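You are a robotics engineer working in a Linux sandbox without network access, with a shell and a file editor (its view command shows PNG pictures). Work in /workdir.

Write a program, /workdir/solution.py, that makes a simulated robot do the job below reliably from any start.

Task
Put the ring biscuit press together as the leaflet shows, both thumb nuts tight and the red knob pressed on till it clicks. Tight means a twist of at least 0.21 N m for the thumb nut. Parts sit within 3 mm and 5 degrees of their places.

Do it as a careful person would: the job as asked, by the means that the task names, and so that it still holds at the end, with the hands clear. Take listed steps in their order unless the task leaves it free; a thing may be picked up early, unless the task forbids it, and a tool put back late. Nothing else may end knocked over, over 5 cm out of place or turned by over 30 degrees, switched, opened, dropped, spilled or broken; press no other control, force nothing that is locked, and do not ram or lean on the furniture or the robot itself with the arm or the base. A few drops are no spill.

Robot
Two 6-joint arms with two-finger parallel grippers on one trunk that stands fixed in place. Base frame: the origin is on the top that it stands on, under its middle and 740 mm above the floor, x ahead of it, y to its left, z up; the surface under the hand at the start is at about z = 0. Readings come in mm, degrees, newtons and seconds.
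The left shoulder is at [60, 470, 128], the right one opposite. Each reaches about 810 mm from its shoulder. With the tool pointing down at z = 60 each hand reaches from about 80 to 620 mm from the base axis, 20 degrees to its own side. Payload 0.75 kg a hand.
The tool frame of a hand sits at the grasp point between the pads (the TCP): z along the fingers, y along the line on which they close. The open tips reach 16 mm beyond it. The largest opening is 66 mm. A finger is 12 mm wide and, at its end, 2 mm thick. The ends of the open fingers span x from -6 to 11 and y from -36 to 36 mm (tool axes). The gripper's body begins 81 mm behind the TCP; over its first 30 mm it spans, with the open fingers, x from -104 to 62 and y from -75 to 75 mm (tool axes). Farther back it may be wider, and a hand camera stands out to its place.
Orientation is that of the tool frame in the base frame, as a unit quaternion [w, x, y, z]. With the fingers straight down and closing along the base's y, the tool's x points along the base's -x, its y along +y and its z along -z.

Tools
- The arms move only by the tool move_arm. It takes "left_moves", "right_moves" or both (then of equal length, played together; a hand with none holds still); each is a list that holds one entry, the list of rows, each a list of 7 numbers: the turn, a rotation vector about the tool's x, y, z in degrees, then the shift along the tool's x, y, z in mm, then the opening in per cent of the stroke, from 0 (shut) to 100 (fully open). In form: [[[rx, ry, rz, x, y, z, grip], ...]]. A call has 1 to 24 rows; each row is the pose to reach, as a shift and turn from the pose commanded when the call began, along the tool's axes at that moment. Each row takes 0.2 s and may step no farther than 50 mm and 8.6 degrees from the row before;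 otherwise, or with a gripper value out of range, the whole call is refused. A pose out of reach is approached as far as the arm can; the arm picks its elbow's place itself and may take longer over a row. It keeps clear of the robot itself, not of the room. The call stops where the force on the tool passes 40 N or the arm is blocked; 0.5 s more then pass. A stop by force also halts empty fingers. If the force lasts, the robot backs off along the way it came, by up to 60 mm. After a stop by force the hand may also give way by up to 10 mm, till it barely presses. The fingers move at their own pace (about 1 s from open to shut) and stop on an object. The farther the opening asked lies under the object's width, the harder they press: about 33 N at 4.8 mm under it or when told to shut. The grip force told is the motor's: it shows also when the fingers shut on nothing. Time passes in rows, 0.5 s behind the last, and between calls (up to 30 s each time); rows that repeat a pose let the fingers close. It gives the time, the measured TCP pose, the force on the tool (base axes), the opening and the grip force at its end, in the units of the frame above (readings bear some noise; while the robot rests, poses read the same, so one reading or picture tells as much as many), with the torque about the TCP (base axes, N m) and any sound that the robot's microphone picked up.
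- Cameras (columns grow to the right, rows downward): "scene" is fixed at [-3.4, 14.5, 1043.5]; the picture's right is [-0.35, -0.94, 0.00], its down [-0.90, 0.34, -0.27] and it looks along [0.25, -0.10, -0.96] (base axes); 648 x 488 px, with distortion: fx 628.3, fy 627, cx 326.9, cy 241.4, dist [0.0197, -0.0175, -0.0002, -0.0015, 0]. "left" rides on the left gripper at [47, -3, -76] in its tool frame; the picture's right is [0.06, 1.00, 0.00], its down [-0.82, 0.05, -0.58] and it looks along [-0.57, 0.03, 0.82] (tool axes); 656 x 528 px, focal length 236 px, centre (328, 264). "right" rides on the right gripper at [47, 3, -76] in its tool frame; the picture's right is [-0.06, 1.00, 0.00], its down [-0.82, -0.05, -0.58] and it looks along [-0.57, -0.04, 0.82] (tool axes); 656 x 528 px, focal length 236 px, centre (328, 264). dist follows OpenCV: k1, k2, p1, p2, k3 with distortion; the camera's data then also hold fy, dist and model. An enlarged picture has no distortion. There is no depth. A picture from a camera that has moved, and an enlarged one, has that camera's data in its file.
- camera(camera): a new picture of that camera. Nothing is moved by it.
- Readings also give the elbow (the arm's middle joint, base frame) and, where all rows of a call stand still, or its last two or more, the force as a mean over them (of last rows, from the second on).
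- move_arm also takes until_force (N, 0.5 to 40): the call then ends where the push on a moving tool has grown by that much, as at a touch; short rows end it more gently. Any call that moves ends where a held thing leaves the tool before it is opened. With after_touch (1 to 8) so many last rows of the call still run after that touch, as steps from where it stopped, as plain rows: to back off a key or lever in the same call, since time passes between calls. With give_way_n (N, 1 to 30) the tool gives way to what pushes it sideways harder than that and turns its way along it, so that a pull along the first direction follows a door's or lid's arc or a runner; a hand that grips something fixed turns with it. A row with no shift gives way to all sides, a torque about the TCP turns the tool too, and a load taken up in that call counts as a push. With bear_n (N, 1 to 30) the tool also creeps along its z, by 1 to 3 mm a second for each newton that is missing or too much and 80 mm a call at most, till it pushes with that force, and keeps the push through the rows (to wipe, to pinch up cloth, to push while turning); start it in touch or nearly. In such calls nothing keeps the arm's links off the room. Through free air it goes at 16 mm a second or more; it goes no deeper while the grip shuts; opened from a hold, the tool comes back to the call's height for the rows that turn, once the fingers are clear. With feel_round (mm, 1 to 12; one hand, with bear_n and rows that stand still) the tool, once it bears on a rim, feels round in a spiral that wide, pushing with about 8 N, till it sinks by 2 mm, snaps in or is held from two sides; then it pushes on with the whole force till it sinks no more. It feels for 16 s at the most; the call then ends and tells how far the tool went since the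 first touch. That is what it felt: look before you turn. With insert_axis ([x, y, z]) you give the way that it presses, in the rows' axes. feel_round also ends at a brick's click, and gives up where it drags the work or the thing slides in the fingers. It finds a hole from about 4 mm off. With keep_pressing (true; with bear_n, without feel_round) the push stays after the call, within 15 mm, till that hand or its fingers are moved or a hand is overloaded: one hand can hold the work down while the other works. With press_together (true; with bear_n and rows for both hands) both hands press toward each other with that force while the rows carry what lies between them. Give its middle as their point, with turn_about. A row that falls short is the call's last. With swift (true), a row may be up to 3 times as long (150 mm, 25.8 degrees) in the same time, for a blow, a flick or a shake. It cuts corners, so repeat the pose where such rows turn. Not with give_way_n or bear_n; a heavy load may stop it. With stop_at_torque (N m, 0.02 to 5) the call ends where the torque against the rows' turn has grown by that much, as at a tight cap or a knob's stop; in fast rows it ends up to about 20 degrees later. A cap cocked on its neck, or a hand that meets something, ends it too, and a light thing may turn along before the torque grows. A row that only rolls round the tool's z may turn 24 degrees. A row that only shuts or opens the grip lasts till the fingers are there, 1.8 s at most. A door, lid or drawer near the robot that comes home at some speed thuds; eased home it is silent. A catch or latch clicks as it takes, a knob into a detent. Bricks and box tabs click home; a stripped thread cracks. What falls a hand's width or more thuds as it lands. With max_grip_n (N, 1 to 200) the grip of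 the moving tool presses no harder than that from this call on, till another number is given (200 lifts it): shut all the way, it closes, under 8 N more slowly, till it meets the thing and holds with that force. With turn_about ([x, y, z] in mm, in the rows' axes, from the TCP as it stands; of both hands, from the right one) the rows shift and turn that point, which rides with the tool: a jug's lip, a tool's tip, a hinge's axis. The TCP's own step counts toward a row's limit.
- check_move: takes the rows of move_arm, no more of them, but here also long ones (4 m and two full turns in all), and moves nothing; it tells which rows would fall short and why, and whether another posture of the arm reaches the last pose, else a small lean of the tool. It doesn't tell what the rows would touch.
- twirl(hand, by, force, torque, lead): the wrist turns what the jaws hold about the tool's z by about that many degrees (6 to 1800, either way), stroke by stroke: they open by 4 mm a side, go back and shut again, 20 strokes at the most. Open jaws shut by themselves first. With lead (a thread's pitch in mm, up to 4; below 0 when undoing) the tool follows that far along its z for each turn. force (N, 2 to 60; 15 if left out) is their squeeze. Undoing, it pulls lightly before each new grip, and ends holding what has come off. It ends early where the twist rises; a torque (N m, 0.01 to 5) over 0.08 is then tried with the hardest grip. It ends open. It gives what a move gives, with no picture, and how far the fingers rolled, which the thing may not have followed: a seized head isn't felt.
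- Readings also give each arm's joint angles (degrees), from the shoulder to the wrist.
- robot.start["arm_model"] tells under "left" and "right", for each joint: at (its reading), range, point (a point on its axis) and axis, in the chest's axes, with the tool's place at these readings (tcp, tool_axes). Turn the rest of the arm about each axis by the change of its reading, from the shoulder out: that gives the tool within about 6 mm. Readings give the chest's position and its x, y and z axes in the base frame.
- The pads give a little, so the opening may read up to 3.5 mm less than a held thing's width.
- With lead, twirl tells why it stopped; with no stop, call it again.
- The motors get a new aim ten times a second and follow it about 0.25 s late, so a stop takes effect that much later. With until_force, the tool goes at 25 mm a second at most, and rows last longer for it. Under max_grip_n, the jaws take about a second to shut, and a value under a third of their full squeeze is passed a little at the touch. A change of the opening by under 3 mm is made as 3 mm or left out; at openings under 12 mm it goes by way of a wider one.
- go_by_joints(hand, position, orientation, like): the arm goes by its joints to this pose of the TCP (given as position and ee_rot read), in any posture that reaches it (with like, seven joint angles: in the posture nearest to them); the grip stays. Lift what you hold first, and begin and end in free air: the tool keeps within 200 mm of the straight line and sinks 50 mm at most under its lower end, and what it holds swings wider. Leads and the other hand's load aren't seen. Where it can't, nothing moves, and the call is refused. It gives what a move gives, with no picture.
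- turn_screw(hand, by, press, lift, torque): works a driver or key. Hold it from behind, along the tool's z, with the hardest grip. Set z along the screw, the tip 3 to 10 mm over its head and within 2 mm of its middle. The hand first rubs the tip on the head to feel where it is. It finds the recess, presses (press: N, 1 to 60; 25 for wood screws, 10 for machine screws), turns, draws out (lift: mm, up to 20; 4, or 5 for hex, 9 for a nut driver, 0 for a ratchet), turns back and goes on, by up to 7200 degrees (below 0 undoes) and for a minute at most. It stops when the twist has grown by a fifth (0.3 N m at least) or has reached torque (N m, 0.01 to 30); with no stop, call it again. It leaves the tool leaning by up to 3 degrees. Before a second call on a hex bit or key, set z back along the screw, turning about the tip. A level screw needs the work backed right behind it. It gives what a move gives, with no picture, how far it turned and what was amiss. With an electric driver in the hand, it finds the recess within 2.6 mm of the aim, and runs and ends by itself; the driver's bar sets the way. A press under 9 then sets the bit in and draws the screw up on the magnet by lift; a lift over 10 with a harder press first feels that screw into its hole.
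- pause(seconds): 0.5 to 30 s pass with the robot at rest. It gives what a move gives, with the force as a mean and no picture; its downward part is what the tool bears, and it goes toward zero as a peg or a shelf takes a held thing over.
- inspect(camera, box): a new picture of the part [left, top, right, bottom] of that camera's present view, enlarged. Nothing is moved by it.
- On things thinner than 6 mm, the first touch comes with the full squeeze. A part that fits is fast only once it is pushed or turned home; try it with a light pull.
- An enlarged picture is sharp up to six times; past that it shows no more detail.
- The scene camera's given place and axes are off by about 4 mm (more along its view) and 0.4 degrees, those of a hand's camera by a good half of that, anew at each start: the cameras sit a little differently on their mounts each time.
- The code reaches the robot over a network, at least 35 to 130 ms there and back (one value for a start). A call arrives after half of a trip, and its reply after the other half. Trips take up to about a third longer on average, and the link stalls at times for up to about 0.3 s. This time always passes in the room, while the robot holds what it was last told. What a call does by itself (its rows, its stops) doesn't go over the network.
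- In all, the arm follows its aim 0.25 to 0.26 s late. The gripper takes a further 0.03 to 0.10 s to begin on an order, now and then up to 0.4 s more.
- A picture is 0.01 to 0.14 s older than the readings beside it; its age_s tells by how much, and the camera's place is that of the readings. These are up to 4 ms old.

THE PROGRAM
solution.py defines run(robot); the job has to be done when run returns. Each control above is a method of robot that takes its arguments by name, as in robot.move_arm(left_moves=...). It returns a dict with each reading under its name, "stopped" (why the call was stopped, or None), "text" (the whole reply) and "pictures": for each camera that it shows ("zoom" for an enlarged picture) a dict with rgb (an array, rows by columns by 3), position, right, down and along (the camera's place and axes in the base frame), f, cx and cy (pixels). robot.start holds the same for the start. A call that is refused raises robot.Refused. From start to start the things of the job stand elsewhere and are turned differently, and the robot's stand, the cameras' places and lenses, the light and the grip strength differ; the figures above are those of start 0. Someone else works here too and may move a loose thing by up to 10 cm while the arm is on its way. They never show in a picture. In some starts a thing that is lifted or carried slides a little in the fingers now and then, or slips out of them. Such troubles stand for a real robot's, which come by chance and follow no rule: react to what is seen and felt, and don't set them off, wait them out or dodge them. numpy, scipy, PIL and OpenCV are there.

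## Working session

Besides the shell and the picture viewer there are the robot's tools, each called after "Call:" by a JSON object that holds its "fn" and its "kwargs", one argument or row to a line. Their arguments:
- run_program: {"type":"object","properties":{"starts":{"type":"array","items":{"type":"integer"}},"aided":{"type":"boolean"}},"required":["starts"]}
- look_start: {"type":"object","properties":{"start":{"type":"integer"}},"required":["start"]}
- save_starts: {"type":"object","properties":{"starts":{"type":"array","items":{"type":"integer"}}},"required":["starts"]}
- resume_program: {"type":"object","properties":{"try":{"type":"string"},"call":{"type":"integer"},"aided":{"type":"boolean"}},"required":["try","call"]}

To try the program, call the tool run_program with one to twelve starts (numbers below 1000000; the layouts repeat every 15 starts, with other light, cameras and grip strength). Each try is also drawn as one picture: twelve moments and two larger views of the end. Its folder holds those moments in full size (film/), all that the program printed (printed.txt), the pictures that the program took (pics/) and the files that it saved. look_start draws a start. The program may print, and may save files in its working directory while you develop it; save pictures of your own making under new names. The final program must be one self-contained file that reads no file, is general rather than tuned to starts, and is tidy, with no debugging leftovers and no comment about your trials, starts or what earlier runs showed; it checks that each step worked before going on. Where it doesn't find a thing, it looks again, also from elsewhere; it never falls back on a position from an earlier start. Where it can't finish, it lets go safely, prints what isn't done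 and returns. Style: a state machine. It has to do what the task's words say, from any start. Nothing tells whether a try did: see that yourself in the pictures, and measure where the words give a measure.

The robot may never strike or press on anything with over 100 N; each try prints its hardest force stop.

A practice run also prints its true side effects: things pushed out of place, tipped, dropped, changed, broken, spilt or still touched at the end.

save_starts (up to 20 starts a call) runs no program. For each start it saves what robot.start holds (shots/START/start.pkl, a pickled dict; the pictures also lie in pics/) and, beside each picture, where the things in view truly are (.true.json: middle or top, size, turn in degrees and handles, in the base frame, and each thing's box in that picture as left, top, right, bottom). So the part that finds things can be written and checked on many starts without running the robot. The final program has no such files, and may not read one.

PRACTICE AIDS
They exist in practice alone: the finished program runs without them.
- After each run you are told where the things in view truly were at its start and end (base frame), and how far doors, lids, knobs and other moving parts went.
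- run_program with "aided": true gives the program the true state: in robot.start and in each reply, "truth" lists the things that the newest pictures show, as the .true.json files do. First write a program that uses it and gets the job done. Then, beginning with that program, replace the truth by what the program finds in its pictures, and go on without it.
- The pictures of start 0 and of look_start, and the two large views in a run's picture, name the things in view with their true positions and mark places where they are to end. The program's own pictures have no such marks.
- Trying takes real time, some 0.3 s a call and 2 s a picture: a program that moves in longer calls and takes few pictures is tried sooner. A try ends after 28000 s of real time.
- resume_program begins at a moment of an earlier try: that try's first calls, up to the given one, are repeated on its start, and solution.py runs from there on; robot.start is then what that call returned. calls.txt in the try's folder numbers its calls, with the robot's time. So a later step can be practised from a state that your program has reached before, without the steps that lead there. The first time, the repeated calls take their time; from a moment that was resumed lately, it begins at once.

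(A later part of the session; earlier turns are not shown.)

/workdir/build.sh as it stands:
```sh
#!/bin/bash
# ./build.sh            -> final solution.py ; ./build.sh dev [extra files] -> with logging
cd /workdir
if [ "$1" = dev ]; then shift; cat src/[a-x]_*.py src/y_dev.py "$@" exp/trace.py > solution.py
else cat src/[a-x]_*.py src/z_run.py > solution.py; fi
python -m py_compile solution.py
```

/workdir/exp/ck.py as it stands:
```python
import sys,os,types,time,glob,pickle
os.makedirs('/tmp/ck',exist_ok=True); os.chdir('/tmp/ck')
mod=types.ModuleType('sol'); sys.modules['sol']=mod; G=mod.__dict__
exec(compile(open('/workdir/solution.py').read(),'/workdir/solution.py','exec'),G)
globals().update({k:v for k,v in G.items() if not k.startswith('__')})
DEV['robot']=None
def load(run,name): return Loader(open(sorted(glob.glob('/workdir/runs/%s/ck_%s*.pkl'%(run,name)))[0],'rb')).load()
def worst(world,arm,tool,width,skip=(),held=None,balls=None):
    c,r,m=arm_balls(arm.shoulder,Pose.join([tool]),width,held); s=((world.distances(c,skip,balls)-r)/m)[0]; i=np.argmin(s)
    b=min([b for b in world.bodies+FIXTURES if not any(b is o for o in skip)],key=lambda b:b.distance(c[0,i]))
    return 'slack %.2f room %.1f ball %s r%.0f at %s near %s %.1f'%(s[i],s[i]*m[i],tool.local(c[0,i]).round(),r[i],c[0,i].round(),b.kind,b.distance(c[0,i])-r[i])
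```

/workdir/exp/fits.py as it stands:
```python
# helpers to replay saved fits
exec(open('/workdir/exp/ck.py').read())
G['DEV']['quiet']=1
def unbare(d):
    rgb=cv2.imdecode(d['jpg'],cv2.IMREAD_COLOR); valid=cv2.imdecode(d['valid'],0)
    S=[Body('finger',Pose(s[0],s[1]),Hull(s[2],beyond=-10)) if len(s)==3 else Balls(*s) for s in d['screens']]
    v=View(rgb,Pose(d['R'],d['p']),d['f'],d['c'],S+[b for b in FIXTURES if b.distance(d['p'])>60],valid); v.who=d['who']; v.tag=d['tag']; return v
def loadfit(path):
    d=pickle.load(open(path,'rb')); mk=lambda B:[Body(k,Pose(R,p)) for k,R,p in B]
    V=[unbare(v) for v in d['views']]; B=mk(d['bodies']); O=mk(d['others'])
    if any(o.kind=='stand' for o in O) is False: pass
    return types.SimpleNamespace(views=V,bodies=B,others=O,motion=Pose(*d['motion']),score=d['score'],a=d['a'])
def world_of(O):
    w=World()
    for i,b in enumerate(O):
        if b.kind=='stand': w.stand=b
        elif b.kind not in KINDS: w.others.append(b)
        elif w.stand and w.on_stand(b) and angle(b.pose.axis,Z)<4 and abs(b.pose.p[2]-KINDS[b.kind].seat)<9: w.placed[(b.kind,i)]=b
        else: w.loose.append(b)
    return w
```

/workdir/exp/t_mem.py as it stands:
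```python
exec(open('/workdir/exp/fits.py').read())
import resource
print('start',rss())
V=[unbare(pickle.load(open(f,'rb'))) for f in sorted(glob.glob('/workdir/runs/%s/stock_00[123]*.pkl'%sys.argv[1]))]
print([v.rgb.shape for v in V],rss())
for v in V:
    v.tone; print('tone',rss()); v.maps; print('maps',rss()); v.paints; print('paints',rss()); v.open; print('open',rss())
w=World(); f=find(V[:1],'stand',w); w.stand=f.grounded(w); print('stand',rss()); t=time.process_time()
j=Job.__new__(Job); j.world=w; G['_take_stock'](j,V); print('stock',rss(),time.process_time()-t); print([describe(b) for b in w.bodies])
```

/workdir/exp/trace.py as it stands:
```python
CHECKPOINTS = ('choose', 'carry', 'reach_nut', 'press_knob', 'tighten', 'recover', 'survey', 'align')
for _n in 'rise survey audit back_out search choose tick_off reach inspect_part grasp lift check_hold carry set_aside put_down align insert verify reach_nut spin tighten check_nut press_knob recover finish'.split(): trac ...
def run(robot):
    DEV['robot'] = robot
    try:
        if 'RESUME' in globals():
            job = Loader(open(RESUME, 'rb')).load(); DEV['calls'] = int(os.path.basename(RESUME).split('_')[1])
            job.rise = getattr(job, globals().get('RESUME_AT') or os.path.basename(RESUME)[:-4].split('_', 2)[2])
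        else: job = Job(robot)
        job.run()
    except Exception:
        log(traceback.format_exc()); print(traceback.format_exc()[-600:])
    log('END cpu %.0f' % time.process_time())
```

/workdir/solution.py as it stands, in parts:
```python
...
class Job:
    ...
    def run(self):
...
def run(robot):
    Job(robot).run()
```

```bash
cd /workdir; sed -n 1400,1880p solution.py
```

```text
    def survey(tools):
        centres, radii, _ = arm_balls(arm.shoulder, tools, width, held)
        return centres, world.distances(centres, balls=other) - radii

    end_centres, end_room = survey(Pose.join([start, goal]))

    def clear(path, margin=14.0):
        q = joints_for(arm.shoulder, path)
        low, high = np.minimum(JOINT_LOW, q[[0, -1]].min(0)) - 4, np.maximum(JOINT_HIGH, q[[0, -1]].max(0)) + 4
        if np.any((q < low) | (q > high)) or np.abs(np.diff(q, axis=0)).max() > 20:
            return False
        centres, room = survey(path[::2])
        wanted = (end_room[:, None] - 1.5 + 0.12 * norm(centres - end_centres[:, None])).min(0)
        return np.all(room >= np.minimum(wanted, margin))

    def exits(pose):
        """Ends of straight ways out of a pose, each with a cost; a narrow way costs more."""
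        back = unit(flat(-pose.axis) + 1e-3 * flat(arm.shoulder - pose.p))
        shifts = [40 * Z, 90 * Z, 160 * Z, -60 * pose.axis, -130 * pose.axis, 70 * back, 130 * back + 30 * Z]
        ways = [straight(pose, pose.shifted(shift)) for shift in shifts]
        return [(pose, 0)] + [(way[-1], norm(way.p[-1] - pose.p) + 400 * (not clear(way))) for way in ways
                              if np.isfinite(posture_cost(arm, way[-1])) and clear(way, 6.0)]

    pairs = sorted(((first + norm(a.p - b.p) + last, [a, b]) for (a, first), (b, last)
                    in product(exits(start), exits(goal))), key=lambda pair: pair[0])
    random = np.random.default_rng(0)
    trials = [stops for _, stops in pairs]
    for k in range(240):
        a, b = trials[random.integers(len(pairs))]
        middle = (joints_for(arm.shoulder, a) + joints_for(arm.shoulder, b)) / 2
        middle += [0, -12, 0, 0, 0, 0] + random.normal(size=6) * np.array([8, 8, 10, 15, 15, 20]) * (1 + k / 100)
        trials.append([a, chain(arm.shoulder, np.clip(middle, JOINT_LOW, JOINT_HIGH))[0], b])
    for stops in trials:
        legs = [by_joints(arm, a, b) for a, b in zip(stops, stops[1:])]
        if all(clear(leg) for leg in legs):
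            return Pose.join([straight(start, stops[0]), *legs, straight(stops[-1], goal)])
    raise Trouble('no clear way for the %s arm' % arm.side)


# ---------------------------------------------------------------- grips

APPROACH, HOVER = 50.0, 9.0


def holds_of(name):
    """Ways to hold a part: the tool's pose in the part's frame, its lean from the part's axis, and a cost."""
    kind = KINDS[name]
    for lean in np.arange(-45, 46, 7.5) if kind.plate else np.arange(-172.5, 180, 7.5):
        R = tool_rotation(0, lean)
        for rank, place in enumerate(kind.holds):
            if kind.plate:
                point = [place, 0, 4.3 + (finger_balls(0)[:8, :3] - PAD).dot(-R[2]).max()]
                yield Pose(R, point - R @ PAD), lean, (place / 14) ** 2 + (lean / 40) ** 2
            else:
                for short in (0, 3) if 50 < abs(lean) < 130 else (0,):
                    cost = 0.4 * rank + ((abs(lean) - 33) / 45) ** 2 + short / 4
                    yield Pose(R, Z * place - R @ (PAD + Z * short)), lean, cost


def spun(body):
    """The poses in which a part looks the same as it does now."""
    kind, pose = KINDS[body.kind], body.pose
    if not kind.plate:
        pose = Pose(about(Z, heading(pose.axis)) @ about(Y, angle(pose.axis, Z)), pose.p)
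    poses = [pose]
    if kind.reversible:
        poses.append(pose @ Pose().turned(about(Y, 180), body.centre))
    return Pose.join([each @ Pose(about(Z, TURNS[::12] if kind.plate else TURNS)) for each in poses])


class Goal:
    """Poses in which a part may be let go, how far above them it comes in, and how far it may fall at most."""

    def __init__(self, poses, rise, lean=(-180, 180), fall=0.0, seat=False):
        self.poses, self.lean, self.fall, self.seat = poses, lean, fall, seat
        self.heights = np.linspace(0, rise, int(rise / (5 if fall else 20)) + 2)


def seat_goal(world, step):
    name, side = step
    kind = KINDS[name]
    poses = world.stand.pose @ Pose(about(Z, TURNS[::12] if kind.plate else TURNS), (side * POST_X, 0, kind.seat))
    return Goal(poses, kind.gates[0] + HOVER, kind.lean, kind.fall, seat=True)


def table_goals(world, part):
    """Goals on the table, those first that leave the part upright."""
    sketch = sketch_of(part.kind)
    for tilt in KINDS[part.kind].rests:
        R = np.concatenate([about(Z, TURNS) @ about(Y, tilt) @ about(Z, spin) for spin in ((0, 180) if tilt else (0,))])
        for spot in world.free_spots(part):
            yield Goal(sketch.rested(Pose(R, spot - R @ part.centre), world)[0], 40.0)


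class Grip:
    """A plan: the tool's pose at the pick, the part's pose in the tool, and where the part goes."""

    def __init__(self, arm, part, pick, in_hand, goal, target, cost):
        self.arm, self.part, self.pick, self.in_hand = arm, part, pick, in_hand
        self.goal, self.target, self.cost = goal, target, cost


def gape(name, spare):
    return min(KINDS[name].width + spare, OPEN)


def way_in(tools, goal):
    """How far back along the fingers the hand comes in from outside the posts."""
    under = np.maximum(POST_TOP - tools.p[..., 2] - goal.heights[-1], 0) * goal.seat
    return np.minimum(under, 45 / (norm(flat(tools.axis)) + 0.01))


def put_costs(arm, goal, hold):
    tools = goal.poses @ hold
    tops = tools.shifted(Z * goal.heights[-1])
    passed = Pose.join([tools, tops, tops.shifted(-way_in(tools, goal)[:, None] * tools.axis)])
    return posture_cost(arm, passed).reshape(3, -1).mean(0)


def put_crowding(world, arm, part, goal, target, hold):
    """The cost of what is near the hand as it brings a part, lets go and leaves; and how far the part has to fall."""
    width, tool = gape(part.kind, 8), target @ hold
    costs = crowding(world.slack(arm, tool.shifted(np.outer(goal.heights, Z)), width, [part]))
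    totals = np.maximum.accumulate(costs[::-1])[::-1] + goal.heights / 10
    totals[goal.heights > goal.fall] = np.inf
    lowest = np.argmin(totals)
    if not goal.fall and np.isfinite(totals[lowest]):
        backs = tool.shifted(np.outer(np.linspace(15, max(way_in(tool, goal), 45), 5), -tool.axis))
        leaving = world.slack(arm, backs, width, [part])
        coming = world.slack(arm, backs.shifted(Z * goal.heights[-1]), width, [part], held=part.at(hold.inv()))
        totals[lowest] += crowding(np.minimum(leaving, coming)).max() / 2
    return totals[lowest], goal.heights[lowest]


def way_out(part):
    """How a part that lies under an arm's foot has to be drawn out before it can be lifted."""
    balls, foot = filling(part), min(FIXTURES[-2:], key=lambda foot: norm(foot.middle - part.middle))
    overlap = 12 - np.min(foot.distance(flat(balls[:, :3]) + 50 * Z) - balls[:, 3])
    return max(overlap, 0) * unit(flat(part.middle - foot.middle))


def pick_crowding(world, arm, part, tool):
    shifts = np.vstack([np.outer([0, 15, 30, APPROACH], -tool.axis), np.outer([20, APPROACH], Z) + way_out(part)])
    return crowding(world.slack(arm, tool.shifted(shifts), gape(part.kind, 16), [part])).max()


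def blindness(world, arm, part, tool):
    """The cost of other things hiding a part from the hand's camera as it comes."""
    eye, points = tool(arm.mount.p - APPROACH * Z), part.pose(sketch_of(part.kind).inner)
    hidden = np.logical_or.reduce([body.blocks(points, eye) for body in world.bodies if body is not part])
    return 3 * ramp(hidden.mean(), 0.25, 0.8)


def plan_put(world, arm, part, goal, hold, limit=np.inf):
    """The best of a goal's poses for a part that is held in a certain way, and its cost; or None."""
    index, cost = cheapest(put_costs(arm, goal, hold),
                           lambda i: put_crowding(world, arm, part, goal, goal.poses[i], hold)[0], limit)
    return None if index is None else (goal.poses[index], cost)


def plan_grip(world, arms, part, goal, shunned=()):
    """The best way for one of the arms to take a part and bring it to a goal, or None."""
    kind, poses, options = KINDS[part.kind], spun(part), []
    bare, palm, fingers = part.at(Pose()), palm_balls(kind.width), finger_balls(kind.width + 3)
    arms = [arm for arm in arms if norm(part.middle - arm.shoulder) < 760]
    for hold, lean, cost in holds_of(part.kind):
        if not goal.lean[0] <= lean <= goal.lean[1] or np.min(bare.distance(hold(palm[:, :3])) - palm[:, 3]) < 5 \
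                or np.min(bare.distance(hold(fingers[:, :3])) - fingers[:, 3]) < 0:
            continue
        picks = poses @ hold
        picks = picks[picks.axis[:, 2] < -0.2]
        for arm in arms if len(picks) else ():
            passed = Pose.join([picks.shifted(shift) for shift in (0 * Z, -APPROACH * picks.axis, APPROACH * Z)])
            costs = cost + posture_cost(arm, passed).reshape(3, -1).mean(0) + 3 * picks.R[:, 2, 1] ** 2
            costs += max(-np.sign(arm.shoulder[1]) * part.middle[1], 0) / 40
            costs += sum(2.0 * (picks.gap(failed)[1] < 25) for failed in shunned)
            if np.isfinite(costs.min()):
                options.append((costs.min(), put_costs(arm, goal, hold).min(), arm, hold, picks, costs))
    best = None
    for least_pick, least_put, arm, hold, picks, costs in sorted(options, key=lambda option: option[0] + option[1]):
        limit = best.cost if best else np.inf
        if least_pick + least_put >= limit:
            break
        index, cost = cheapest(costs, lambda i: sum(rate(world, arm, part, picks[i])
                                                    for rate in (pick_crowding, blindness)), limit - least_put)
        put = None if index is None else plan_put(world, arm, part, goal, hold, limit - cost)
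        if put:
            best = Grip(arm, part, picks[index], hold.inv(), goal, put[0], cost + put[1])
    return best


def plan_aside(world, arms, part, goal=None, shunned=()):
    """A way to put a part down elsewhere: if a goal is given, so that it can be brought there next,
    or else stands more upright than now."""
    spare, start = None, part.pose
    for aside in table_goals(world, part):
        grip = plan_grip(world, arms, part, aside, shunned)
        if grip and goal:
            part.pose = grip.target
            onward = plan_grip(world, arms, part, goal)
            part.pose = start
            if not onward:
                spare = spare or (grip if angle(grip.target.axis, Z) < angle(start.axis, Z) - 30 else None)
                continue
        if grip:
            return grip
    return spare


class Turning:
    """A way to turn a nut: the hand swings clockwise about the post, from a first azimuth through an arc."""
    GAPE, DRAWN_BACK = 38.0, Pose(p=-27 * Z)

    def __init__(self, arm, point, lean, first=0.0, arc=0.0):
        self.arm, self.point, self.lean, self.first, self.arc = arm, point, lean, first, arc

    def tools(self, turn, drop=0.0):
        R = tool_rotation(self.first - turn, self.lean)
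        return Pose(R, self.point - np.multiply.outer(drop, Z) - R @ PAD)


def plan_turning(world, arms, nut, point):
    """A long and easy swing of a hand about a nut, with the pads at a point."""
    options, turns = [], np.arange(0, 720, 7.5)
    for arm, lean in product(arms, (0, 5, 10, 15, 19, 23, 27, 33)):
        tools = Turning(arm, point, lean).tools(turns)
        slack = world.slack(arm, tools, Turning.GAPE, [nut])
        costs = posture_cost(arm, tools) + 8 * np.maximum(1.3 - slack, 0) ** 2
        fine = (costs < 6) & np.isfinite(posture_cost(arm, tools @ Turning.DRAWN_BACK))
        fine[1:] &= np.abs(np.diff(joints_for(arm.shoulder, tools), axis=0)).max(1) < 15
        for first, steps in product(range(48), range(5, 33)):
            swept = slice(first, first + steps + 1)
            if fine[swept].all():
                options.append((costs[swept].mean() + 0.15 * costs[swept].max() + lean / 12 + 50 / steps,
                                Turning(arm, point, lean, -turns[first], 7.5 * steps)))
    if not options:
        raise Trouble('no way to turn the nut')
    return min(options, key=lambda option: option[0])[1]


def plan_push(world, arms, knob, top):
    """An arm and a pose for pushing down on the knob with the shut fingertips."""
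    turns, tilts = [part.ravel() for part in np.meshgrid(TURNS, np.arange(0, 46, 5.0))]
    R = tool_rotation(turns, tilts)
    tools, options = Pose(R, top - R @ TIP), []
    for arm in arms:
        costs = np.maximum(posture_cost(arm, tools.shifted(25 * Z)), posture_cost(arm, tools)) + (tilts / 25) ** 2
        index, cost = cheapest(costs + norm(arm.pose.p - top) / 300,
                               lambda i: crowding(world.slack(arm, tools[i:i + 1], 0, [knob]))[0])
        if index is not None:
            options.append((cost, arm, tools[index]))
    if not options:
        raise Trouble('no way to push on the knob')
    return min(options, key=lambda option: option[0])[1:]


def plan_look(world, arm, point, distance, cost_of, balls):
    """A pose from which the hand's camera sees a point beside the fingers; cost_of rates the lines of sight."""
    sight = about(Y, -13) @ Z
    turns, tilts, spans = [part.ravel() for part in np.meshgrid(TURNS, np.arange(-15, 76, 10.0), [1, 1.25])]
    R = tool_rotation(turns, tilts)
    tools = Pose(R, point - apply(R, arm.mount.p + np.outer(spans * distance, sight)))
    costs = posture_cost(arm, tools) + cost_of(R @ sight) + 2 * (spans - 1) + norm(tools.p - arm.pose.p) / 600

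    def near(i):
        return crowding(world.slack(arm, tools[i:i + 1], OPEN, balls=balls) / 2.5)[0] \
            + 20 * (world.distances(tools[i](PAD[None]))[0] < 35)

    index, _ = cheapest(costs, near, tries=200)
    if index is None:
        raise Trouble('no place to look from')
    return tools[index]


# ---------------------------------------------------------------- the robot and its cameras

class Balls:
    """Hides what lies behind a set of balls."""

    def __init__(self, centres, radii):
        self.centres, self.radii = centres, radii

    def blocks(self, points, eye):
        rays, offsets = points - eye, self.centres - eye
        along = unit(rays) @ offsets.T
        aside = np.sum(offsets ** 2, 1) - along ** 2
        return np.any((aside < self.radii ** 2) & (along > 0) & (along < norm(rays)[:, None]), 1)


def plain_view(picture, camera):
    return View(picture['rgb'], camera, picture['f'], (picture['cx'] - 0.5, picture['cy'] - 0.5))


def pieced(tiles):
    """One view from several enlarged parts of a camera's picture."""
    if len(tiles) == 1:
        return tiles[0]
    f, sizes = tiles[0].f, [np.array(tile.valid.shape[::-1]) for tile in tiles]
    centre = np.max([tile.centre * f / tile.f for tile in tiles], 0)
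    ends = [(size - tile.centre) * f / tile.f + centre for tile, size in zip(tiles, sizes)]
    size = tuple(np.max(ends, 0).astype(int))
    rgb, valid = np.zeros(size[::-1] + (3,), np.uint8), np.zeros(size[::-1], np.uint8)
    for tile in tiles:
        warp = np.column_stack([np.eye(2) * f / tile.f, centre - tile.centre * f / tile.f])
        cv2.warpAffine(tile.rgb, warp, size, rgb, cv2.INTER_CUBIC, cv2.BORDER_TRANSPARENT)
        cv2.warpAffine(tile.valid, warp, size, valid, cv2.INTER_NEAREST, cv2.BORDER_TRANSPARENT)
    return View(rgb, tiles[0].camera, f, centre, valid=valid)


class Rig:
    """Both arms and the three cameras."""

    def __init__(self, robot):
        self.robot, self.firsts = robot, robot.start['pictures']
        self.arms = [Arm(self, side, robot.start) for side in SHOULDERS]
        self.scene_camera, self.sounds = camera_pose(self.firsts['scene']), ''
        for arm in self.arms:
            self.find_mount(arm)

    def other(self, arm):
        return self.arms[arm is self.arms[0]]

    def call(self, name, **arguments):
        try:
            reply = getattr(self.robot, name)(**arguments)
        except self.robot.Refused as refusal:
            raise Trouble('%s was refused: %s' % (name, refusal))
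        if name != 'inspect':
            self.sounds += str(reply.get('heard') or '')
            for arm in self.arms:
                arm.note(reply)
        return reply

    def find_mount(self, arm):
        """Correct the place of a hand's camera by where it sees the fingers."""
        view = plain_view(self.firsts[arm.side], arm.told_mount)
        fingers = [Body('finger', Pose(), finger(side, arm.width)) for side in (1, -1)]
        fits = [locate([view], fingers, (), within(shift, 0.3), PAD) for shift in (3, 5, 7)]
        fit = max(fits, key=lambda fit: fit.worth)
        if fit.score > 0.4:
            arm.mount = fit.motion.inv() @ arm.told_mount

    def camera(self, arm):
        return arm.pose @ arm.mount if arm else self.scene_camera

    def screens(self, viewer):
        """The parts of the arms that may hide something from a camera."""
        found = [body for body in FIXTURES if body.distance(self.camera(viewer).p) > 60]
        for arm in self.arms:
            own = arm is viewer
            found += [Body('finger', arm.pose, finger(side, arm.width, 1.0 if own else 2.5)) for side in (1, -1)]
            centres, radii, _ = arm_balls(arm.shoulder, Pose.join([arm.pose]), arm.width)
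            first = -12 if own else len(finger_balls(0))
            found.append(Balls(np.vstack([centres[0, first:], arm.shoulder]), np.append(radii[first:] + 8, 95)))
        return found

    def snap(self, arm, points=None, margin=0.0, grain=np.inf):
        """A picture from a hand's camera, or from the scene's for no arm, enlarged so that it just shows points.
        It is pieced together from several if one would have more than grain mm to the pixel."""
        name = arm.side if arm else 'scene'
        whole = plain_view(self.firsts[name], self.camera(arm))
        size = np.array(whole.valid.shape[::-1], float)
        low, high, share = np.zeros(2), size, 1.0
        if points is not None:
            around = (np.reshape(points, (-1, 1, 3)) + margin * np.vstack([np.eye(3), -np.eye(3)])).reshape(-1, 3)
            pixels = np.clip(whole.project(around), 0, size)
            low, high = pixels.min(0), pixels.max(0)
            share = min(((high - low) / size).max(), grain / whole.scale(around.mean(0)))
        span = size * np.clip(share, 1 / 6, 1)
        counts = np.maximum(np.ceil((high - low) / span - 0.1), 1)
        extent = np.minimum(span * (0.98 * counts + 0.02), size)
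        first = np.clip((low + high - extent) / 2, 0, size - extent)
        steps = [np.linspace(*ends) for ends in zip(first, first + extent - span, counts.astype(int))]
        tiles = [self.call('inspect', camera=name, box=[float(x) for x in (u, v, u + span[0], v + span[1])])
                 ['pictures']['zoom'] for u in steps[0] for v in steps[1]]
        if arm:
            arm.note_camera(camera_pose(tiles[0]))
        view = pieced([plain_view(tile, self.camera(arm)) for tile in tiles])
        view.screens = self.screens(arm)
        return view

    def overview(self):
        """The table from the scene's camera."""
        return self.snap(None, box((20, 620), (-540, 520), (0, 60)), grain=0.75)


def corners(body):
    return body.pose(box(*zip(body.shape.low, body.shape.high)))


# ---------------------------------------------------------------- the job

STOCK = [('leaflet', 1), ('board', 2), ('knob', 1), ('cup', 1), ('yoke', 1), ('bridge', 1), ('dish', 1), ('plunger', 1),
         ('sleeve', 2), ('die', 1), ('nut', 2), ('barrel', 1)]
STATIONS = np.array([(x, y * side, 20) for x, y in ((300, 250), (470, 280), (140, 170), (280, 480), (400, 40))
                     for side in (1, -1)])
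RECEIVERS = {'cup': 'yoke', 'die': 'cup', 'barrel': 'cup', 'plunger': 'barrel', 'bridge': 'plunger', 'knob': 'plunger'}
SEEN = 0.42  # the least share of the stand's edges that has to agree with a picture
FREE_TURN = NUT_TRAVEL / PITCH * 360 + 60  # how far a nut runs before it can meet the bridge
TIGHT = 0.21 + 0.07  # N m: the twist that is asked for, and the wrist's friction on top of it
FAULTS = (Trouble, ValueError, IndexError, np.linalg.LinAlgError, cv2.error)


class Job:
    """The state machine. Each state is a method that returns the next one."""

    def __init__(self, robot):
        self.rig, self.world = Rig(robot), World()
        self.done, self.troubles, self.shunned, self.stations = [], Counter(), [], []
        self.step, self.picks, self.turned = LEAFLET_ORDER[0], Counter(), Counter()
        self.arm = self.grip = self.target = self.turning = None
        self.fall, self.gates, self.attempts, self.twists, self.upset = 0.0, [], 0, [], False

    def run(self):
        state = self.rise
        while state:
            try:
                state = state()
            except FAULTS as trouble:
                print('Trouble at the %s: %s' % (self.step[0], trouble))
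                self.troubles[self.step] += 1
                state = self.recover if self.troubles[self.step] <= 6 else self.finish

    # ------------------------------------------------------------ moving and looking

    def go(self, arm, pose):
        """Move a hand by a clear way; if there is none, the other hand makes way first."""
        try:
            path = route(self.world, arm, pose)
        except Trouble:
            self.park(self.rig.other(arm))
            path = route(self.world, arm, pose)
        arm.drive(path)

    def park(self, arm):
        side = np.sign(arm.shoulder[1])
        pose = Pose(tool_rotation(-80 * side, 20), (290, 420 * side, 300))
        if max(arm.pose.gap(pose)) > 25:
            arm.drive(route(self.world, arm, pose))

    def park_both(self):
        """Park the higher hand first; a hand that finds no way out is first drawn back and up a little."""
        for arm in sorted(self.rig.arms, key=lambda arm: -arm.pose.p[2]):
            try:
                self.park(arm)
            except Trouble:
                arm.line(arm.pose.shifted(30 * Z - 30 * arm.pose.axis))
        for arm in self.rig.arms:
            self.park(arm)

    def is_clear(self, arm, busy):
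        return self.world.slack(arm, Pose.join([arm.pose]), OPEN, balls=busy)[0] > 2

    def make_room(self, poses):
        """Park the idle hand if it is where the working hand is to go."""
        idle = self.rig.other(self.arm)
        if not self.is_clear(idle, space_of(self.arm, Pose.join(poses))):
            self.park(idle)

    def watch(self, point, poses):
        """Bring the idle hand to where it sees a point from the side, clear of poses that the working hand takes."""
        idle, tool = self.rig.other(self.arm), self.arm.pose
        busy, ahead = space_of(self.arm, Pose.join([tool, *poses])), unit(flat(tool.axis - 0.3 * tool.R[:, 0]))

        def cost_of(sights):
            return 4 * (unit(flat(sights)) @ ahead) ** 2 + ((angle(sights, -Z) - 65) / 20) ** 2

        camera = self.rig.camera(idle)
        across, down, depth = camera.local(point)
        in_view = 0 < depth < 400 and -0.9 < down / depth < -0.2 and abs(across / depth) < 0.6
        if not (in_view and cost_of(point - camera.p) < 1.5 and self.is_clear(idle, busy)):
            with suppress(Trouble):
                idle.drive(route(self.world, idle, plan_look(self.world, idle, point, 270, cost_of, busy)))

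    def anchor(self, arm, view, others=()):
        """Learn from the press in a picture where the hand's camera truly was; tells whether it could."""
        press = self.world.press
        doubt = arm.model.expected(arm.q, press[0].middle)
        for leeway in (0, within((12, 12, 1), (0.3, 0.3, 4))):
            fit = locate([view], press, [*others, *self.world.loose], doubt + leeway)
            if fit.score > SEEN and fit.count > 60:
```

```bash
cd /workdir; sed -n 1880,2437p solution.py
```

```text
            if fit.score > SEEN and fit.count > 60:
                arm.model.learn(arm.q, fit)
                view.camera, view.screens = self.rig.camera(arm), self.rig.screens(arm)
                return True
        return False

    def press_views(self, points, others=()):
        """Pictures round some points from the hands that see the press, and from one whose load hides it."""
        marks = np.vstack([self.world.stand.pose([(-POST_X, 0, 190), (POST_X, 0, 190), (0, 0, 30)]), points])
        arms = sorted(self.rig.arms, key=lambda arm: arm is not self.arm)
        views = [self.rig.snap(arm, None if arm is self.arm else marks, 20) for arm in arms]
        anchored = [self.anchor(arm, view, others) for arm, view in zip(arms, views)]
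        if not any(anchored):
            raise Trouble('the stand is not seen')
        return [view for arm, view, sure in zip(arms, views, anchored) if sure or arm.held]

    # ------------------------------------------------------------ states: finding the things

    def rise(self):
        for arm in self.rig.arms:
            way = Z + unit(flat(arm.shoulder - arm.pose.p))
            arm.line(arm.pose.shifted(way * max(300 - arm.pose.p[2], 0)), pace=25)
        return self.survey

    def survey(self):
        """Look over the table from the scene's camera and from both hands, parked at its sides."""
        rig, world = self.rig, self.world
        self.arm, self.upset = None, False
        self.park_both()
        scene = rig.overview()
        hands = [rig.snap(arm, box((60, 560), np.sign(arm.shoulder[1]) * np.array([-60, 440]), (0, 60)), grain=0.85)
                 for arm in rig.arms]
        if not self.find_stand([scene]) and not world.stand and not self.find_stand(hands):
            self.stations = self.stations or list(STATIONS)
            for arm in rig.arms:
                x, y, _ = self.stations.pop(0)
                self.go(arm, Pose(tool_rotation(0, 10), (x, np.sign(y) * np.clip(abs(y), 200, 420), 340)))
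            if not self.find_stand([rig.overview()]):
                raise Trouble('the stand is not found')
            return self.survey
        for arm, view in zip(rig.arms, hands):
            if not self.anchor(arm, view):
                self.look_at(arm, world.stand.middle)
        self.take_stock([scene, *hands])
        self.stations = [ghost.middle for ghost in world.ghosts[-1:]] + list(STATIONS)
        return self.audit if self.picks else self.search

    def audit(self):
        """See whether trouble has unseated the last part, or has left the next one on the press."""
        world, name = self.world, self.step[0]
        if self.done and not self.turned[self.done[-1]]:
            last = self.done[-1]
            part = world.placed.pop(last)
            if not self.judge(last, part.pose):
                world.placed[last] = part
            if last not in world.placed:
                self.done.pop()
        if self.turned[self.step] < 360 and (world.placed.pop(self.step, None) or self.missing(name)):
            self.judge(self.step, seat_goal(world, self.step).poses[0])
        return self.search

    def find_stand(self, views):
        """Find the stand, and let what is on it follow if it has been moved."""
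        world, found = self.world, None
        if world.stand:
            fit = locate(views, world.press, world.loose, within((15, 15, 2), (0.3, 0.3, 5)))
            found = Find(views[0], world.stand, World(), fit) if fit.score > SEEN else None
        if not found:
            found = find(views, 'stand', World())
            if not found or found.quality < 0.3:
                return False
        pose = found.grounded(world).pose
        world.stand = world.stand or Body('stand', pose)
        if world.stand.pose.R[:, 0] @ pose.R[:, 0] < 0:
            pose = pose @ Pose(about(Z, 180))
        if max(world.stand.pose.gap(pose)) > 3:
            motion = pose @ world.stand.pose.inv()
            for body in world.press:
                body.pose = motion @ body.pose
        return True

    def look_at(self, arm, point):
        """Look down on a place from well above it."""
        pose = plan_look(self.world, arm, point, 360, lambda sights: ((angle(sights, -Z) - 25) / 20) ** 2,
                         space_of(self.rig.other(arm)))
        self.go(arm, pose)
        view = self.rig.snap(arm, point[None], 220, grain=0.85)
        self.anchor(arm, view)
        return view

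    def missing(self, kind):
        return dict(STOCK)[kind] - sum(body.kind == kind for body in self.world.bodies)

    def take_stock(self, views):
        """Forget the things that the pictures do not bear out, and search them for those that are missing."""
        world = self.world
        for kind, _ in STOCK:
            store = world.loose if kind in KINDS else world.others
            for body in [body for body in store if body.kind == kind]:
                store.remove(body)
                found = weigh(views, body, world, within((5, 5, 3), 3 if kind in KINDS else (0.4, 0.4, 2)))
                if found.gain > -0.5:
                    store.append(found.grounded(world) if found.quality > 0.55 else body)
        for kind, _ in STOCK:
            for _ in range(self.missing(kind)):
                found = find(views, kind, world)
                if not found or found.gain < 0.6:
                    break
                (world.loose if kind in KINDS else world.others).append(found.grounded(world))

    def search(self):
        """As long as a thing is missing, look from one more place."""
        if not any(self.missing(kind) for kind, _ in STOCK) or not self.stations:
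            return self.choose
        point = self.stations.pop(0)
        arm = min(self.rig.arms, key=lambda arm: norm(arm.shoulder - point))
        with suppress(Trouble):
            self.park(self.rig.other(arm))
            view = self.look_at(arm, point)
            self.take_stock([view, self.rig.overview()])
        return self.search

    # ------------------------------------------------------------ states: taking a part

    def choose(self):
        """Take up the leaflet's next step: plan to bring its part, or first to put down what hinders that."""
        world, arms = self.world, self.rig.arms
        if len(self.done) == len(LEAFLET_ORDER):
            return self.finish
        self.step = LEAFLET_ORDER[len(self.done)]
        name, goal = self.step[0], seat_goal(world, self.step)
        if self.step in world.placed:
            return {'nut': self.reach_nut, 'knob': self.press_knob}.get(name, self.tick_off)
        parts = [body for body in world.loose if body.kind == name]
        parts.sort(key=lambda body: norm(body.middle - goal.poses.p[0]))
        self.picks[self.step] += 1
        if not parts or self.picks[self.step] > 14:
            raise Trouble('it is not found, or not to be had')
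        near = [body for body in world.loose if body.kind != name]
        near.sort(key=lambda body: body.distance(parts[0].middle))
        plans = [partial(plan_aside, part=body) for body in near if world.on_stand(body)]
        plans += [partial(plan_grip, part=part, goal=goal) for part in parts]
        plans += [partial(plan_aside, part=part, goal=goal) for part in parts]
        plans += [partial(plan_aside, part=body) for body in near[:2] if body.distance(parts[0].middle) < 110]
        self.grip = next(filter(None, (plan(world, arms, shunned=self.shunned) for plan in plans)), None)
        if not self.grip:
            world.loose.remove(parts[0])
            world.ghosts.append(parts[0])
            raise Trouble('no way to take it')
        self.arm = self.grip.arm
        return self.reach

    def tick_off(self):
        self.done.append(self.step)
        self.shunned = []
        return self.choose

    def reach(self):
        """Bring the open hand before the part."""
        arm, grip = self.arm, self.grip
        before = grip.pick.shifted(-APPROACH * grip.pick.axis)
        self.make_room([before, grip.pick])
        arm.opening = gape(grip.part.kind, 16)
        self.shunned.append(grip.pick)
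        self.go(arm, before)
        self.shunned.pop()
        return self.inspect_part

    def inspect_part(self):
        """See the part from close by, since it may lie otherwise than it seemed, or have been moved."""
        arm, grip, world, part = self.arm, self.grip, self.world, self.grip.part
        whole, close = self.rig.snap(arm), self.rig.snap(arm, corners(part), 15)
        world.loose.remove(part)
        found = weigh([close], part, world, within((8, 8, 4), 5))
        if found.quality < 0.75:
            other = find([whole], part.kind, world, part.middle, 140)
            if other and not alike(other.body, found.body):
                other = weigh([self.rig.snap(arm, corners(other.body), 15)], other.body, world, within((3, 3, 4), 5))
                found = max(found, other, key=lambda each: each.gain - 1e3 * (each.quality < 0.35))
        if found.quality < 0.35:
            world.ghosts.append(part)
            self.shunned.append(grip.pick)
            raise Trouble('the %s is not where it seemed to be' % part.kind)
        old, part.pose = part.at(part.pose), twin(found.body, part)
        world.loose.append(part)
        tilt = angle(old.pose.axis, part.pose.axis)
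        if KINDS[part.kind].plate:
            motion = part.pose @ old.pose.inv()
        else:
            motion = Pose().turned(swing(old.pose.axis, part.pose.axis), old.middle).shifted(part.middle - old.middle)
        grip.pick = motion @ grip.pick
        rise = sunk(part, world) * Z
        if tilt > 12 or old.pose.gap(motion @ old.pose)[1] > 12 or norm(part.middle - old.middle) > 22 \
                or not np.isfinite(pick_crowding(world, arm, part, grip.pick.shifted(rise + Z))):
            part.pose = part.pose.shifted(rise)
            return self.choose
        return self.grasp

    def grasp(self):
        arm, grip, world, part = self.arm, self.grip, self.world, self.grip.part
        self.shunned.append(grip.pick)
        arm.settle(grip.pick.shifted(-25 * grip.pick.axis), tries=1)
        arm.line(grip.pick.shifted(-3 * grip.pick.axis), pace=9)
        arm.line(grip.pick)
        arm.grip(0)
        if not arm.spans(part.kind):
            arm.grip(gape(part.kind, 16))
            arm.line(grip.pick.shifted(-APPROACH * grip.pick.axis))
            raise Trouble('the fingers did not close on the %s' % part.kind)
        planned = arm.pose.inv() @ grip.pick
        arm.held = part.at((planned @ grip.in_hand).shifted(-Y * planned(PAD)[1]))
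        world.loose.remove(part)
        if part.kind == 'sleeve' and abs(part.pose.axis[2]) > 0.99 and 48 < part.middle[2] < 56:
            world.others.append(Body('peg', Pose(p=flat(part.middle) + 6 * Z)))
        return self.lift

    def lift(self):
        """Lift the part straight up, off the posts if it is on them; under an arm's foot, draw it out first."""
        arm, load = self.arm, self.arm.load
        kind, height, outward = KINDS[load.kind], APPROACH, way_out(load)
        if self.world.on_stand(load) and load.pose.p[2] > kind.seat - 5:
            height = max(height, kind.seat + kind.gates[0] + HOVER - load.pose.p[2])
        if outward.any():
            arm.line(arm.pose.shifted(6 * Z))
            arm.line(arm.pose.shifted(3 * Z + outward))
        if arm.line(arm.pose.shifted(Z * height)) or not arm.holding:
            raise Trouble('the %s did not come up' % load.kind)
        return self.check_hold

    def check_hold(self):
        """See how the part sits in the fingers before it is carried."""
        self.see_load()
        self.attempts = 0
        return self.carry

    def see_load(self, views=None):
        """Fit the held part in pictures. It may have slid down between the pads, or swung about them."""
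        arm, others = self.arm, self.world.bodies
        views = views or [self.rig.snap(arm, np.vstack([corners(arm.load), corners(arm.load) - 20 * Z]), 15)]
        tool, across, load = arm.pose, arm.pose.R[:, 1], arm.load
        pads = tool([(3, side * arm.width / 2, z) for side in (1, -1) for z in (-8, 3, 14)])
        slides = [Pose(p=slide * (across * across[2] - Z)) for slide in range(7, 50, 7)]
        slides = [slide for slide in slides if load.moved(slide).distance(pads).min() < 7]
        fit = locate(views, [load], others, within(2.5, 5), tool(PAD))
        fit = relocate(views, load, others, within((4, 2, 4), (3, 7, 3), tool.R), slides, fit)
        swings = [Pose().turned(about(across, turn), tool(PAD)) for turn in range(-135, 136, 15)]
        to_end = load.pose.local(tool(PAD))[2] + 4 - load.shape.high[2]
        for slide in (0, to_end) if KINDS[load.kind].slide else (0,):
            if fit.score < 0.55:
                guesses = [swung @ Pose(p=slide * load.pose.axis) for swung in swings]
                fit = relocate(views, load, others, within((7, 2, 7), (4, 9, 4), tool.R), guesses, fit)
        if fit.score < 0.36:
            raise Trouble('the %s is not seen in the hand' % load.kind)
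        arm.held = load.moved(tool.inv() @ fit.motion)

    # ------------------------------------------------------------ states: putting it in place

    def tool_for(self, height, offset=0 * Z):
        """The tool's pose that holds the part at a height over its target."""
        return self.target.shifted(Z * height + offset) @ self.arm.held.pose.inv()

    def height(self):
        return self.arm.load.pose.p[2] - self.target.p[2]

    def dangles(self):
        """Whether a long part has slid so far that it hangs by its very end."""
        held = self.arm.held
        return KINDS[held.kind].slide > 0 and held.pose.local(PAD)[2] > held.shape.high[2] - 2

    def carry(self):
        """Bring the part over its place. If it is held lower than planned, it may be let go a little early."""
        arm, goal, kind = self.arm, self.grip.goal, KINDS[self.arm.held.kind]
        for early in (0, 3):
            hold = arm.held.pose.inv().shifted(early * Z)
            put = plan_put(self.world, arm, arm.load, goal, hold)
            if put:
                break
        if not put or (goal.seat and self.dangles()):
            return self.set_aside
        self.target = put[0]
        self.fall = put_crowding(self.world, arm, arm.load, goal, self.target, hold)[1]
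        tops = self.tool_for(goal.heights[-1] + 3).shifted(np.outer([1, 0.5, 0], goal.seat * kind.slide * Z))
        highest = next((top for top in tops if np.isfinite(posture_cost(arm, top))), tops[-1])
        lowest = self.tool_for(self.fall)
        way = [lowest, highest, lowest.shifted(-45 * lowest.axis)]
        self.make_room(way)
        self.go(arm, highest)
        if not goal.seat:
            return self.put_down
        self.watch(self.target.p + Z * goal.heights[-1], way)
        self.gates = kind.gates
        return self.align

    def set_aside(self):
        """Find a place on the table for the part as it is held; failing that, take it back to where it was."""
        arm, grip = self.arm, self.grip
        for goal in table_goals(self.world, arm.load):
            if plan_put(self.world, arm, arm.load, goal, arm.held.pose.inv()):
                grip.goal = goal
                return self.carry
        self.target = sketch_of(arm.held.kind).rested(Pose.join([grip.pick @ arm.held.pose]), self.world)[0][0]
        self.go(arm, self.tool_for(APPROACH))
        return self.put_down

    def put_down(self):
        arm = self.arm
        with suppress(Trouble):
            self.see_load()
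        arm.line(self.tool_for(7))
        arm.line(self.tool_for(-2.5), pace=4, free=False)
        self.world.loose.append(arm.load.at(Pose(arm.load.pose.R, flat(arm.load.pose.p) + Z * self.target.p[2])))
        self.let_go(-45 * arm.pose.axis)
        return self.survey if self.upset else self.choose

    def let_go(self, away):
        arm, name = self.arm, self.arm.held.kind
        arm.held = None
        arm.grip(gape(name, 8))
        arm.line(arm.pose.shifted(away), pace=15)

    def receiver(self):
        return self.world.placed.get((RECEIVERS.get(self.step[0]), 0))

    def align(self):
        """See from both hands how the part sits in the fingers and where its way in lies."""
        arm, world, receiver = self.arm, self.world, self.receiver()
        views = self.press_views(np.vstack([corners(arm.load), self.target.p + Z * self.gates[0]]), [arm.load])
        self.see_load(views)
        if receiver:
            others = [body for body in world.bodies if body is not receiver] + [arm.load]
            found = refine(views, [receiver], others, within((0.7, 0.7, 0.3), 0.4), receiver.middle)
            receiver.pose = found.motion @ receiver.pose
        begun = len(self.gates) < len(KINDS[self.step[0]].gates)
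        if angle(arm.load.pose.axis, Z) > 12 or (self.dangles() and not begun):
            if self.attempts > 3 or begun:
                raise Trouble('it has turned in the fingers')
            self.attempts += 1
            return self.carry
        if not KINDS[self.step[0]].plate:
            self.target = Pose(swing(arm.load.pose.axis, Z) @ arm.load.pose.R, self.target.p)
        return self.insert

    def lower(self, height):
        """Lower the part by short stages, so that it is never pushed hard; tells whether it got to a height."""
        stage = self.height()
        while stage > height:
            stage = max(self.height() - 12, height)
            if self.arm.line(self.tool_for(stage), pace=6, free=False) or self.height() > stage + 7.5:
                return False
        return True

    def pass_gate(self, gate, offset):
        """Line the part up just over a hole or a post and lower it with a light push; stir it if it catches."""
        arm, plate = self.arm, KINDS[self.step[0]].plate
        points = [(-POST_X, 0, 0), (POST_X, 0, 0)] if plate else [(0, 0, 0)]
        for above in (6, 4.5, 3.5, 3, 2.5):
            arm.line(self.tool_for(gate + above, offset))
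            if norm(flat(arm.load.pose(points) - self.target(points) - offset)).max() < 1.1 - above / 8:
                break
        below = max(gate - 7, -3)
        pushing = self.tool_for(below, offset)
        stopped = arm.line(pushing, pace=4, free=False)
        for width in (1.3, 2.6)[:1 + self.attempts]:
            if stopped or self.height() < max(below, 0) + 3:
                break
            phases = np.arange(22) * 45.0
            sizes = width * np.sin(np.linspace(0.3, np.pi, 22)) ** 0.5
            turns = about(Z, plate * np.degrees(sizes / POST_X) * 0.6 * level(phases * 0.6)[:, 1])
            stirring = pushing.turned(turns, self.target.p).shifted(level(phases) * sizes[:, None])
            stopped = arm.follow(stirring, free=False)
        if not arm.holding:
            raise Trouble('it has left the fingers')
        return self.height() < max(below, 0) + 3

    def insert(self):
        """Lower the part through its gates and onto its seat, and let go there."""
        arm, receiver, kind = self.arm, self.receiver(), KINDS[self.step[0]]
        self.rig.sounds = ''
        for gate in self.gates:
            first = gate == kind.gates[0]
            offset = flat(receiver.pose(Z * receiver.shape.high[2]) - self.target.p) if receiver and first else 0 * Z
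            if not (first or self.lower(gate + 12)) or not self.pass_gate(gate, offset):
                return self.back_out
        if self.height() > self.fall + 1 and not self.lower(self.fall - 2):
            return self.back_out
        self.let_go(Z * (POST_TOP + 25 - arm.pose.p[2]) if kind.plate else -45 * arm.pose.axis)
        return self.verify

    def back_out(self):
        """The part has caught: raise it over the gate that it has to pass."""
        self.attempts, gates = self.attempts + 1, KINDS[self.step[0]].gates
        if self.attempts > 4:
            raise Trouble('it does not go in')
        self.gates = [gate for gate in gates if gate < self.height() + 6] or gates
        self.arm.line(self.tool_for(max(self.gates[0] + 6, self.height() + 3)))
        return self.align

    def verify(self):
        if not self.judge(self.step, self.target):
            raise Trouble('it is not seen in its place')
        return self.choose

    def judge(self, step, seat):
        """Look for a step's part on and over its seat, and tell whether it is seen.
        On its seat it counts as placed; otherwise it counts as loose, to be taken again."""
        world, part = self.world, Body(step[0], seat)
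        rises = [Pose(p=Z * rise) for rise in np.arange(-3, KINDS[part.kind].gates[0] + 10, 9)]
        views = self.press_views(np.vstack([corners(part), corners(part) + rises[-1].p]), [part])
        fit = locate(views, [part], world.bodies, within(1.5, 1.5))
        if fit.score < 0.58:
            other = relocate(views, part, world.bodies, within(5, 10), rises, fit)
            in_colour = max(Find(view, part, world, other).quality for view in views)
            if (other.worth if part.kind == 'plunger' else in_colour) > 0.54:
                fit = other
        if fit.score < 0.47:
            return False
        errors = np.abs(change_of(fit.motion, part.middle)) - 1.5 * np.sqrt(np.diag(fit.doubt))
        part.pose = fit.motion @ part.pose
        if np.any(errors[:5] > (2.6, 2.6, 3 if part.pose.p[2] > seat.p[2] else 8, 3.2, 3.2)):
            world.loose.append(part)
        else:
            world.placed[step] = part
        return True

    # ------------------------------------------------------------ states: the nuts and the knob

    def reach_nut(self):
        """Bring a hand round the nut, at the beginning of its swing."""
        nut = self.world.placed[self.step]
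        point = seat_goal(self.world, self.step).poses.p[0] + 12.5 * Z
        self.turning = turning = plan_turning(self.world, self.rig.arms, nut, point)
        self.arm = arm = turning.arm
        above, swings = turning.tools(0) @ turning.DRAWN_BACK, turning.tools(np.linspace(0, turning.arc, 6))
        self.make_room([above, swings])
        arm.opening, self.twists = turning.GAPE, []
        self.go(arm, above)
        self.watch(point, [swings])
        self.anchor(arm, self.rig.snap(arm))
        arm.line(turning.tools(0, self.nut_drop()))
        return self.spin

    def nut_drop(self, turn=0):
        return np.minimum((self.turned[self.step] + turn) / 360 * PITCH, NUT_TRAVEL)

    def twist(self):
        """The twist that the nut takes from the hand, the wrist's friction included."""
        return self.arm.torque @ self.arm.pose.axis / self.arm.pose.axis[2]

    def swing_hand(self, turns, drops, opening):
        """Open or shut the fingers, then swing the hand quickly about the nut."""
        arm = self.arm
        commands = arm.commands(arm.model.joints(self.turning.tools(turns, drops)))[0]
        stopped = arm.send(Pose.join([arm.sent, commands]), opening, swift=True)
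        if stopped or (opening == 0 and not arm.spans('nut')):
            raise Trouble('the hand lost its hold on it: %s' % stopped)

    def swing_back(self, turn):
        """Let go of the nut and swing back in an arch, so that the fingertips cannot catch the bridge."""
        turns = np.linspace(turn, 0, int(turn / 24) + 2)
        self.swing_hand(np.array([turn, *turns, 0]), self.nut_drop() - np.append(np.full(len(turns) + 1, 9), 0),
                        self.turning.GAPE)

    def spin(self):
        """Run the nut down its thread by one quick stroke."""
        self.arm.settle(self.turning.tools(0, self.nut_drop()), within=2.5, tries=2)
        arc = min(self.turning.arc, FREE_TURN - self.turned[self.step])
        if arc < 30:
            return self.tighten
        turns = np.linspace(0, arc, int(arc / 24) + 2)[1:]
        self.swing_hand(turns, self.nut_drop(turns), 0)
        self.turned[self.step] = FREE_TURN if self.twist() > 0.22 else self.turned[self.step] + arc
        self.swing_back(arc)
        return self.spin

    def tighten(self):
        """Turn the nut on in small steps, till its twist has twice been read as tight."""
        arm, turn = self.arm, 0.0
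        arm.grip(0)
        while sum(twist > TIGHT for twist in self.twists) < 2 and sum(twist > 0.16 for twist in self.twists) < 10:
            stride = 8 if max(self.twists[-3:], default=0) > 0.13 else 22
            if turn + stride > self.turning.arc:
                self.turned[self.step] += turn
                self.swing_back(turn)
                if self.turned[self.step] > FREE_TURN + 1500:
                    raise Trouble('it does not come tight')
                return self.spin
            turn += stride
            stopped = arm.follow(self.turning.tools(turn - stride * np.array([2, 1, 0]) / 3, NUT_TRAVEL), free=False)
            if stopped or not arm.spans('nut'):
                raise Trouble('the hand lost its hold on it: %s' % stopped)
            self.twists.append(self.twist())
        arm.grip(self.turning.GAPE)
        arm.line(self.turning.tools(turn) @ Turning.DRAWN_BACK)
        return self.check_nut

    def check_nut(self):
        """The nut has to be down on the bridge, and to have taken enough twist."""
        nut, seat = self.world.placed.pop(self.step), seat_goal(self.world, self.step).poses[0]
        nut.pose = seat.shifted(-NUT_TRAVEL * Z)
        fit = locate(self.press_views(corners(nut), [nut]), [nut], self.world.bodies, within((0.7, 0.7, 3), 1))
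        self.world.placed[self.step] = nut
        gap = change_of(fit.motion, nut.middle)[2]
        if max(self.twists) < TIGHT - 0.03 or (fit.score > 0.5 and gap > 3):
            self.turned[self.step] = FREE_TURN - max(gap - 1.5, 0) / PITCH * 360
            raise Trouble('it is not tight')
        print('A nut is tight: the twist was read as %.2f N m.' % max(self.twists))
        return self.tick_off

    def press_knob(self):
        """Push on the knob with the shut fingertips, ever harder, till it is heard to snap on."""
        knob = self.world.placed[self.step]
        if 'snap' not in self.rig.sounds:
            arm, touch = plan_push(self.world, self.rig.arms, knob, knob.pose(Z * knob.shape.high[2]))
            self.arm = arm
            self.make_room([touch])
            arm.opening = 0
            self.go(arm, touch.shifted(25 * Z))
            self.anchor(arm, self.rig.snap(arm))
            arm.settle(touch.shifted(7 * Z), within=2, tries=2)
            for depth in np.arange(2, 45, 4.0):
                stopped = arm.follow(touch.shifted(np.outer([2 - depth, -depth], Z)), free=False, hold=2)
                if stopped or 'snap' in self.rig.sounds or arm.force[2] > 33:
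                    break
            arm.line(touch.shifted(35 * Z), free=False)
        if 'snap' not in self.rig.sounds:
            raise Trouble('it did not click')
        return self.tick_off

    # ------------------------------------------------------------ states: trouble and the end

    def recover(self):
        """Put down what is still held, and look afresh."""
        arm, self.upset = self.arm, True
        if arm and arm.holding:
            if self.world.on_stand(arm.load):
                self.lift()
            return self.set_aside
        if arm and (arm.held or arm.opening == 0):
            arm.grip(gape(arm.held.kind, 8) if arm.held else Turning.GAPE)
            arm.held = None
        for arm in self.rig.arms:
            arm.opening = OPEN if arm.pose.p[2] > 260 else arm.opening
        return self.survey

    def finish(self):
        """Let go of anything that is held, take the hands clear and tell what is left undone."""
        with suppress(*FAULTS):
            state = self.recover
            while state != self.survey:
                state = state()
        with suppress(*FAULTS):
            self.park_both()
        undone = [name for name, _ in LEAFLET_ORDER[len(self.done):]]
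        print('Not done: %s.' % ', '.join(undone) if undone else 'The press is put together.')


def run(robot):
    Job(robot).run()
```

```bash
cd /workdir; export OMP_NUM_THREADS=1 OPENBLAS_NUM_THREADS=1; cp solution.py /tmp/final_solution.py; ./build.sh dev >/dev/null; python3 - <<'E'
import subprocess,resource,time
t=time.time()
print(subprocess.run(['python3','exp/t_stock.py','024_start68'],capture_output=True,text=True))
print(resource.getrusage(resource.RUSAGE_CHILDREN).ru_maxrss/1024,'MB',time.time()-t)
E
./build.sh; cmp solution.py /tmp/final_solution.py && echo same
```

```text
CompletedProcess(args=['python3', 'exp/t_stock.py', '024_start68'], returncode=0, stdout="68 8 96s ['leaflet e2 t0/0'] missing []\n", stderr='')
413.29296875 MB 94.71151399612427
same
```

```bash
cd /workdir; export OMP_NUM_THREADS=1 OPENBLAS_NUM_THREADS=1; cp -r src src_v2; python3 exp/t_mem.py 024_start68 > /tmp/mem_old.txt & 
cd /workdir; cat sub.py; grep -n "tone\|paints\|\.open\b\|\.paint(\|\.rgb\|\.maps" src/y_dev.py exp/trace.py exp/ck.py exp/fits.py | cut -c1-200; wait
```

```text
def sub(f,a,b,n=1):
    f='/workdir/'+f; s=open(f).read(); assert a in s,(f,a); open(f,'w').write(s.replace(a,b) if n==0 else s.replace(a,b,n))
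def between(f,a,b,new):
    f='/workdir/'+f; s=open(f).read(); i=s.index(a); j=s.index(b,i+1) if b else len(s); open(f,'w').write(s[:i]+new+s[j:])
src/y_dev.py:44:    im = (255 * (view.rgb[:, :, ::-1] / 255.) ** 0.75).astype(np.uint8).copy()
src/y_dev.py:48:    return dict(jpg=cv2.imencode('.jpg', v.rgb, [cv2.IMWRITE_JPEG_QUALITY, 98, cv2.IMWRITE_JPEG_SAMPLING_FACTOR, cv2.IMWRITE_JPEG_SAMPLING_FACTOR_444])[1], valid=cv2.imencode('.png', v
src/y_dev.py:59:    cv2.imwrite(name + '.jpg', np.hstack([cv2.resize(overlay(v, moved, others), (int(v.rgb.shape[1] * 528 / v.rgb.shape[0]), 528)) for v in views]))
src/y_dev.py:96:        im = v.rgb[:, :, ::-1].copy()
```

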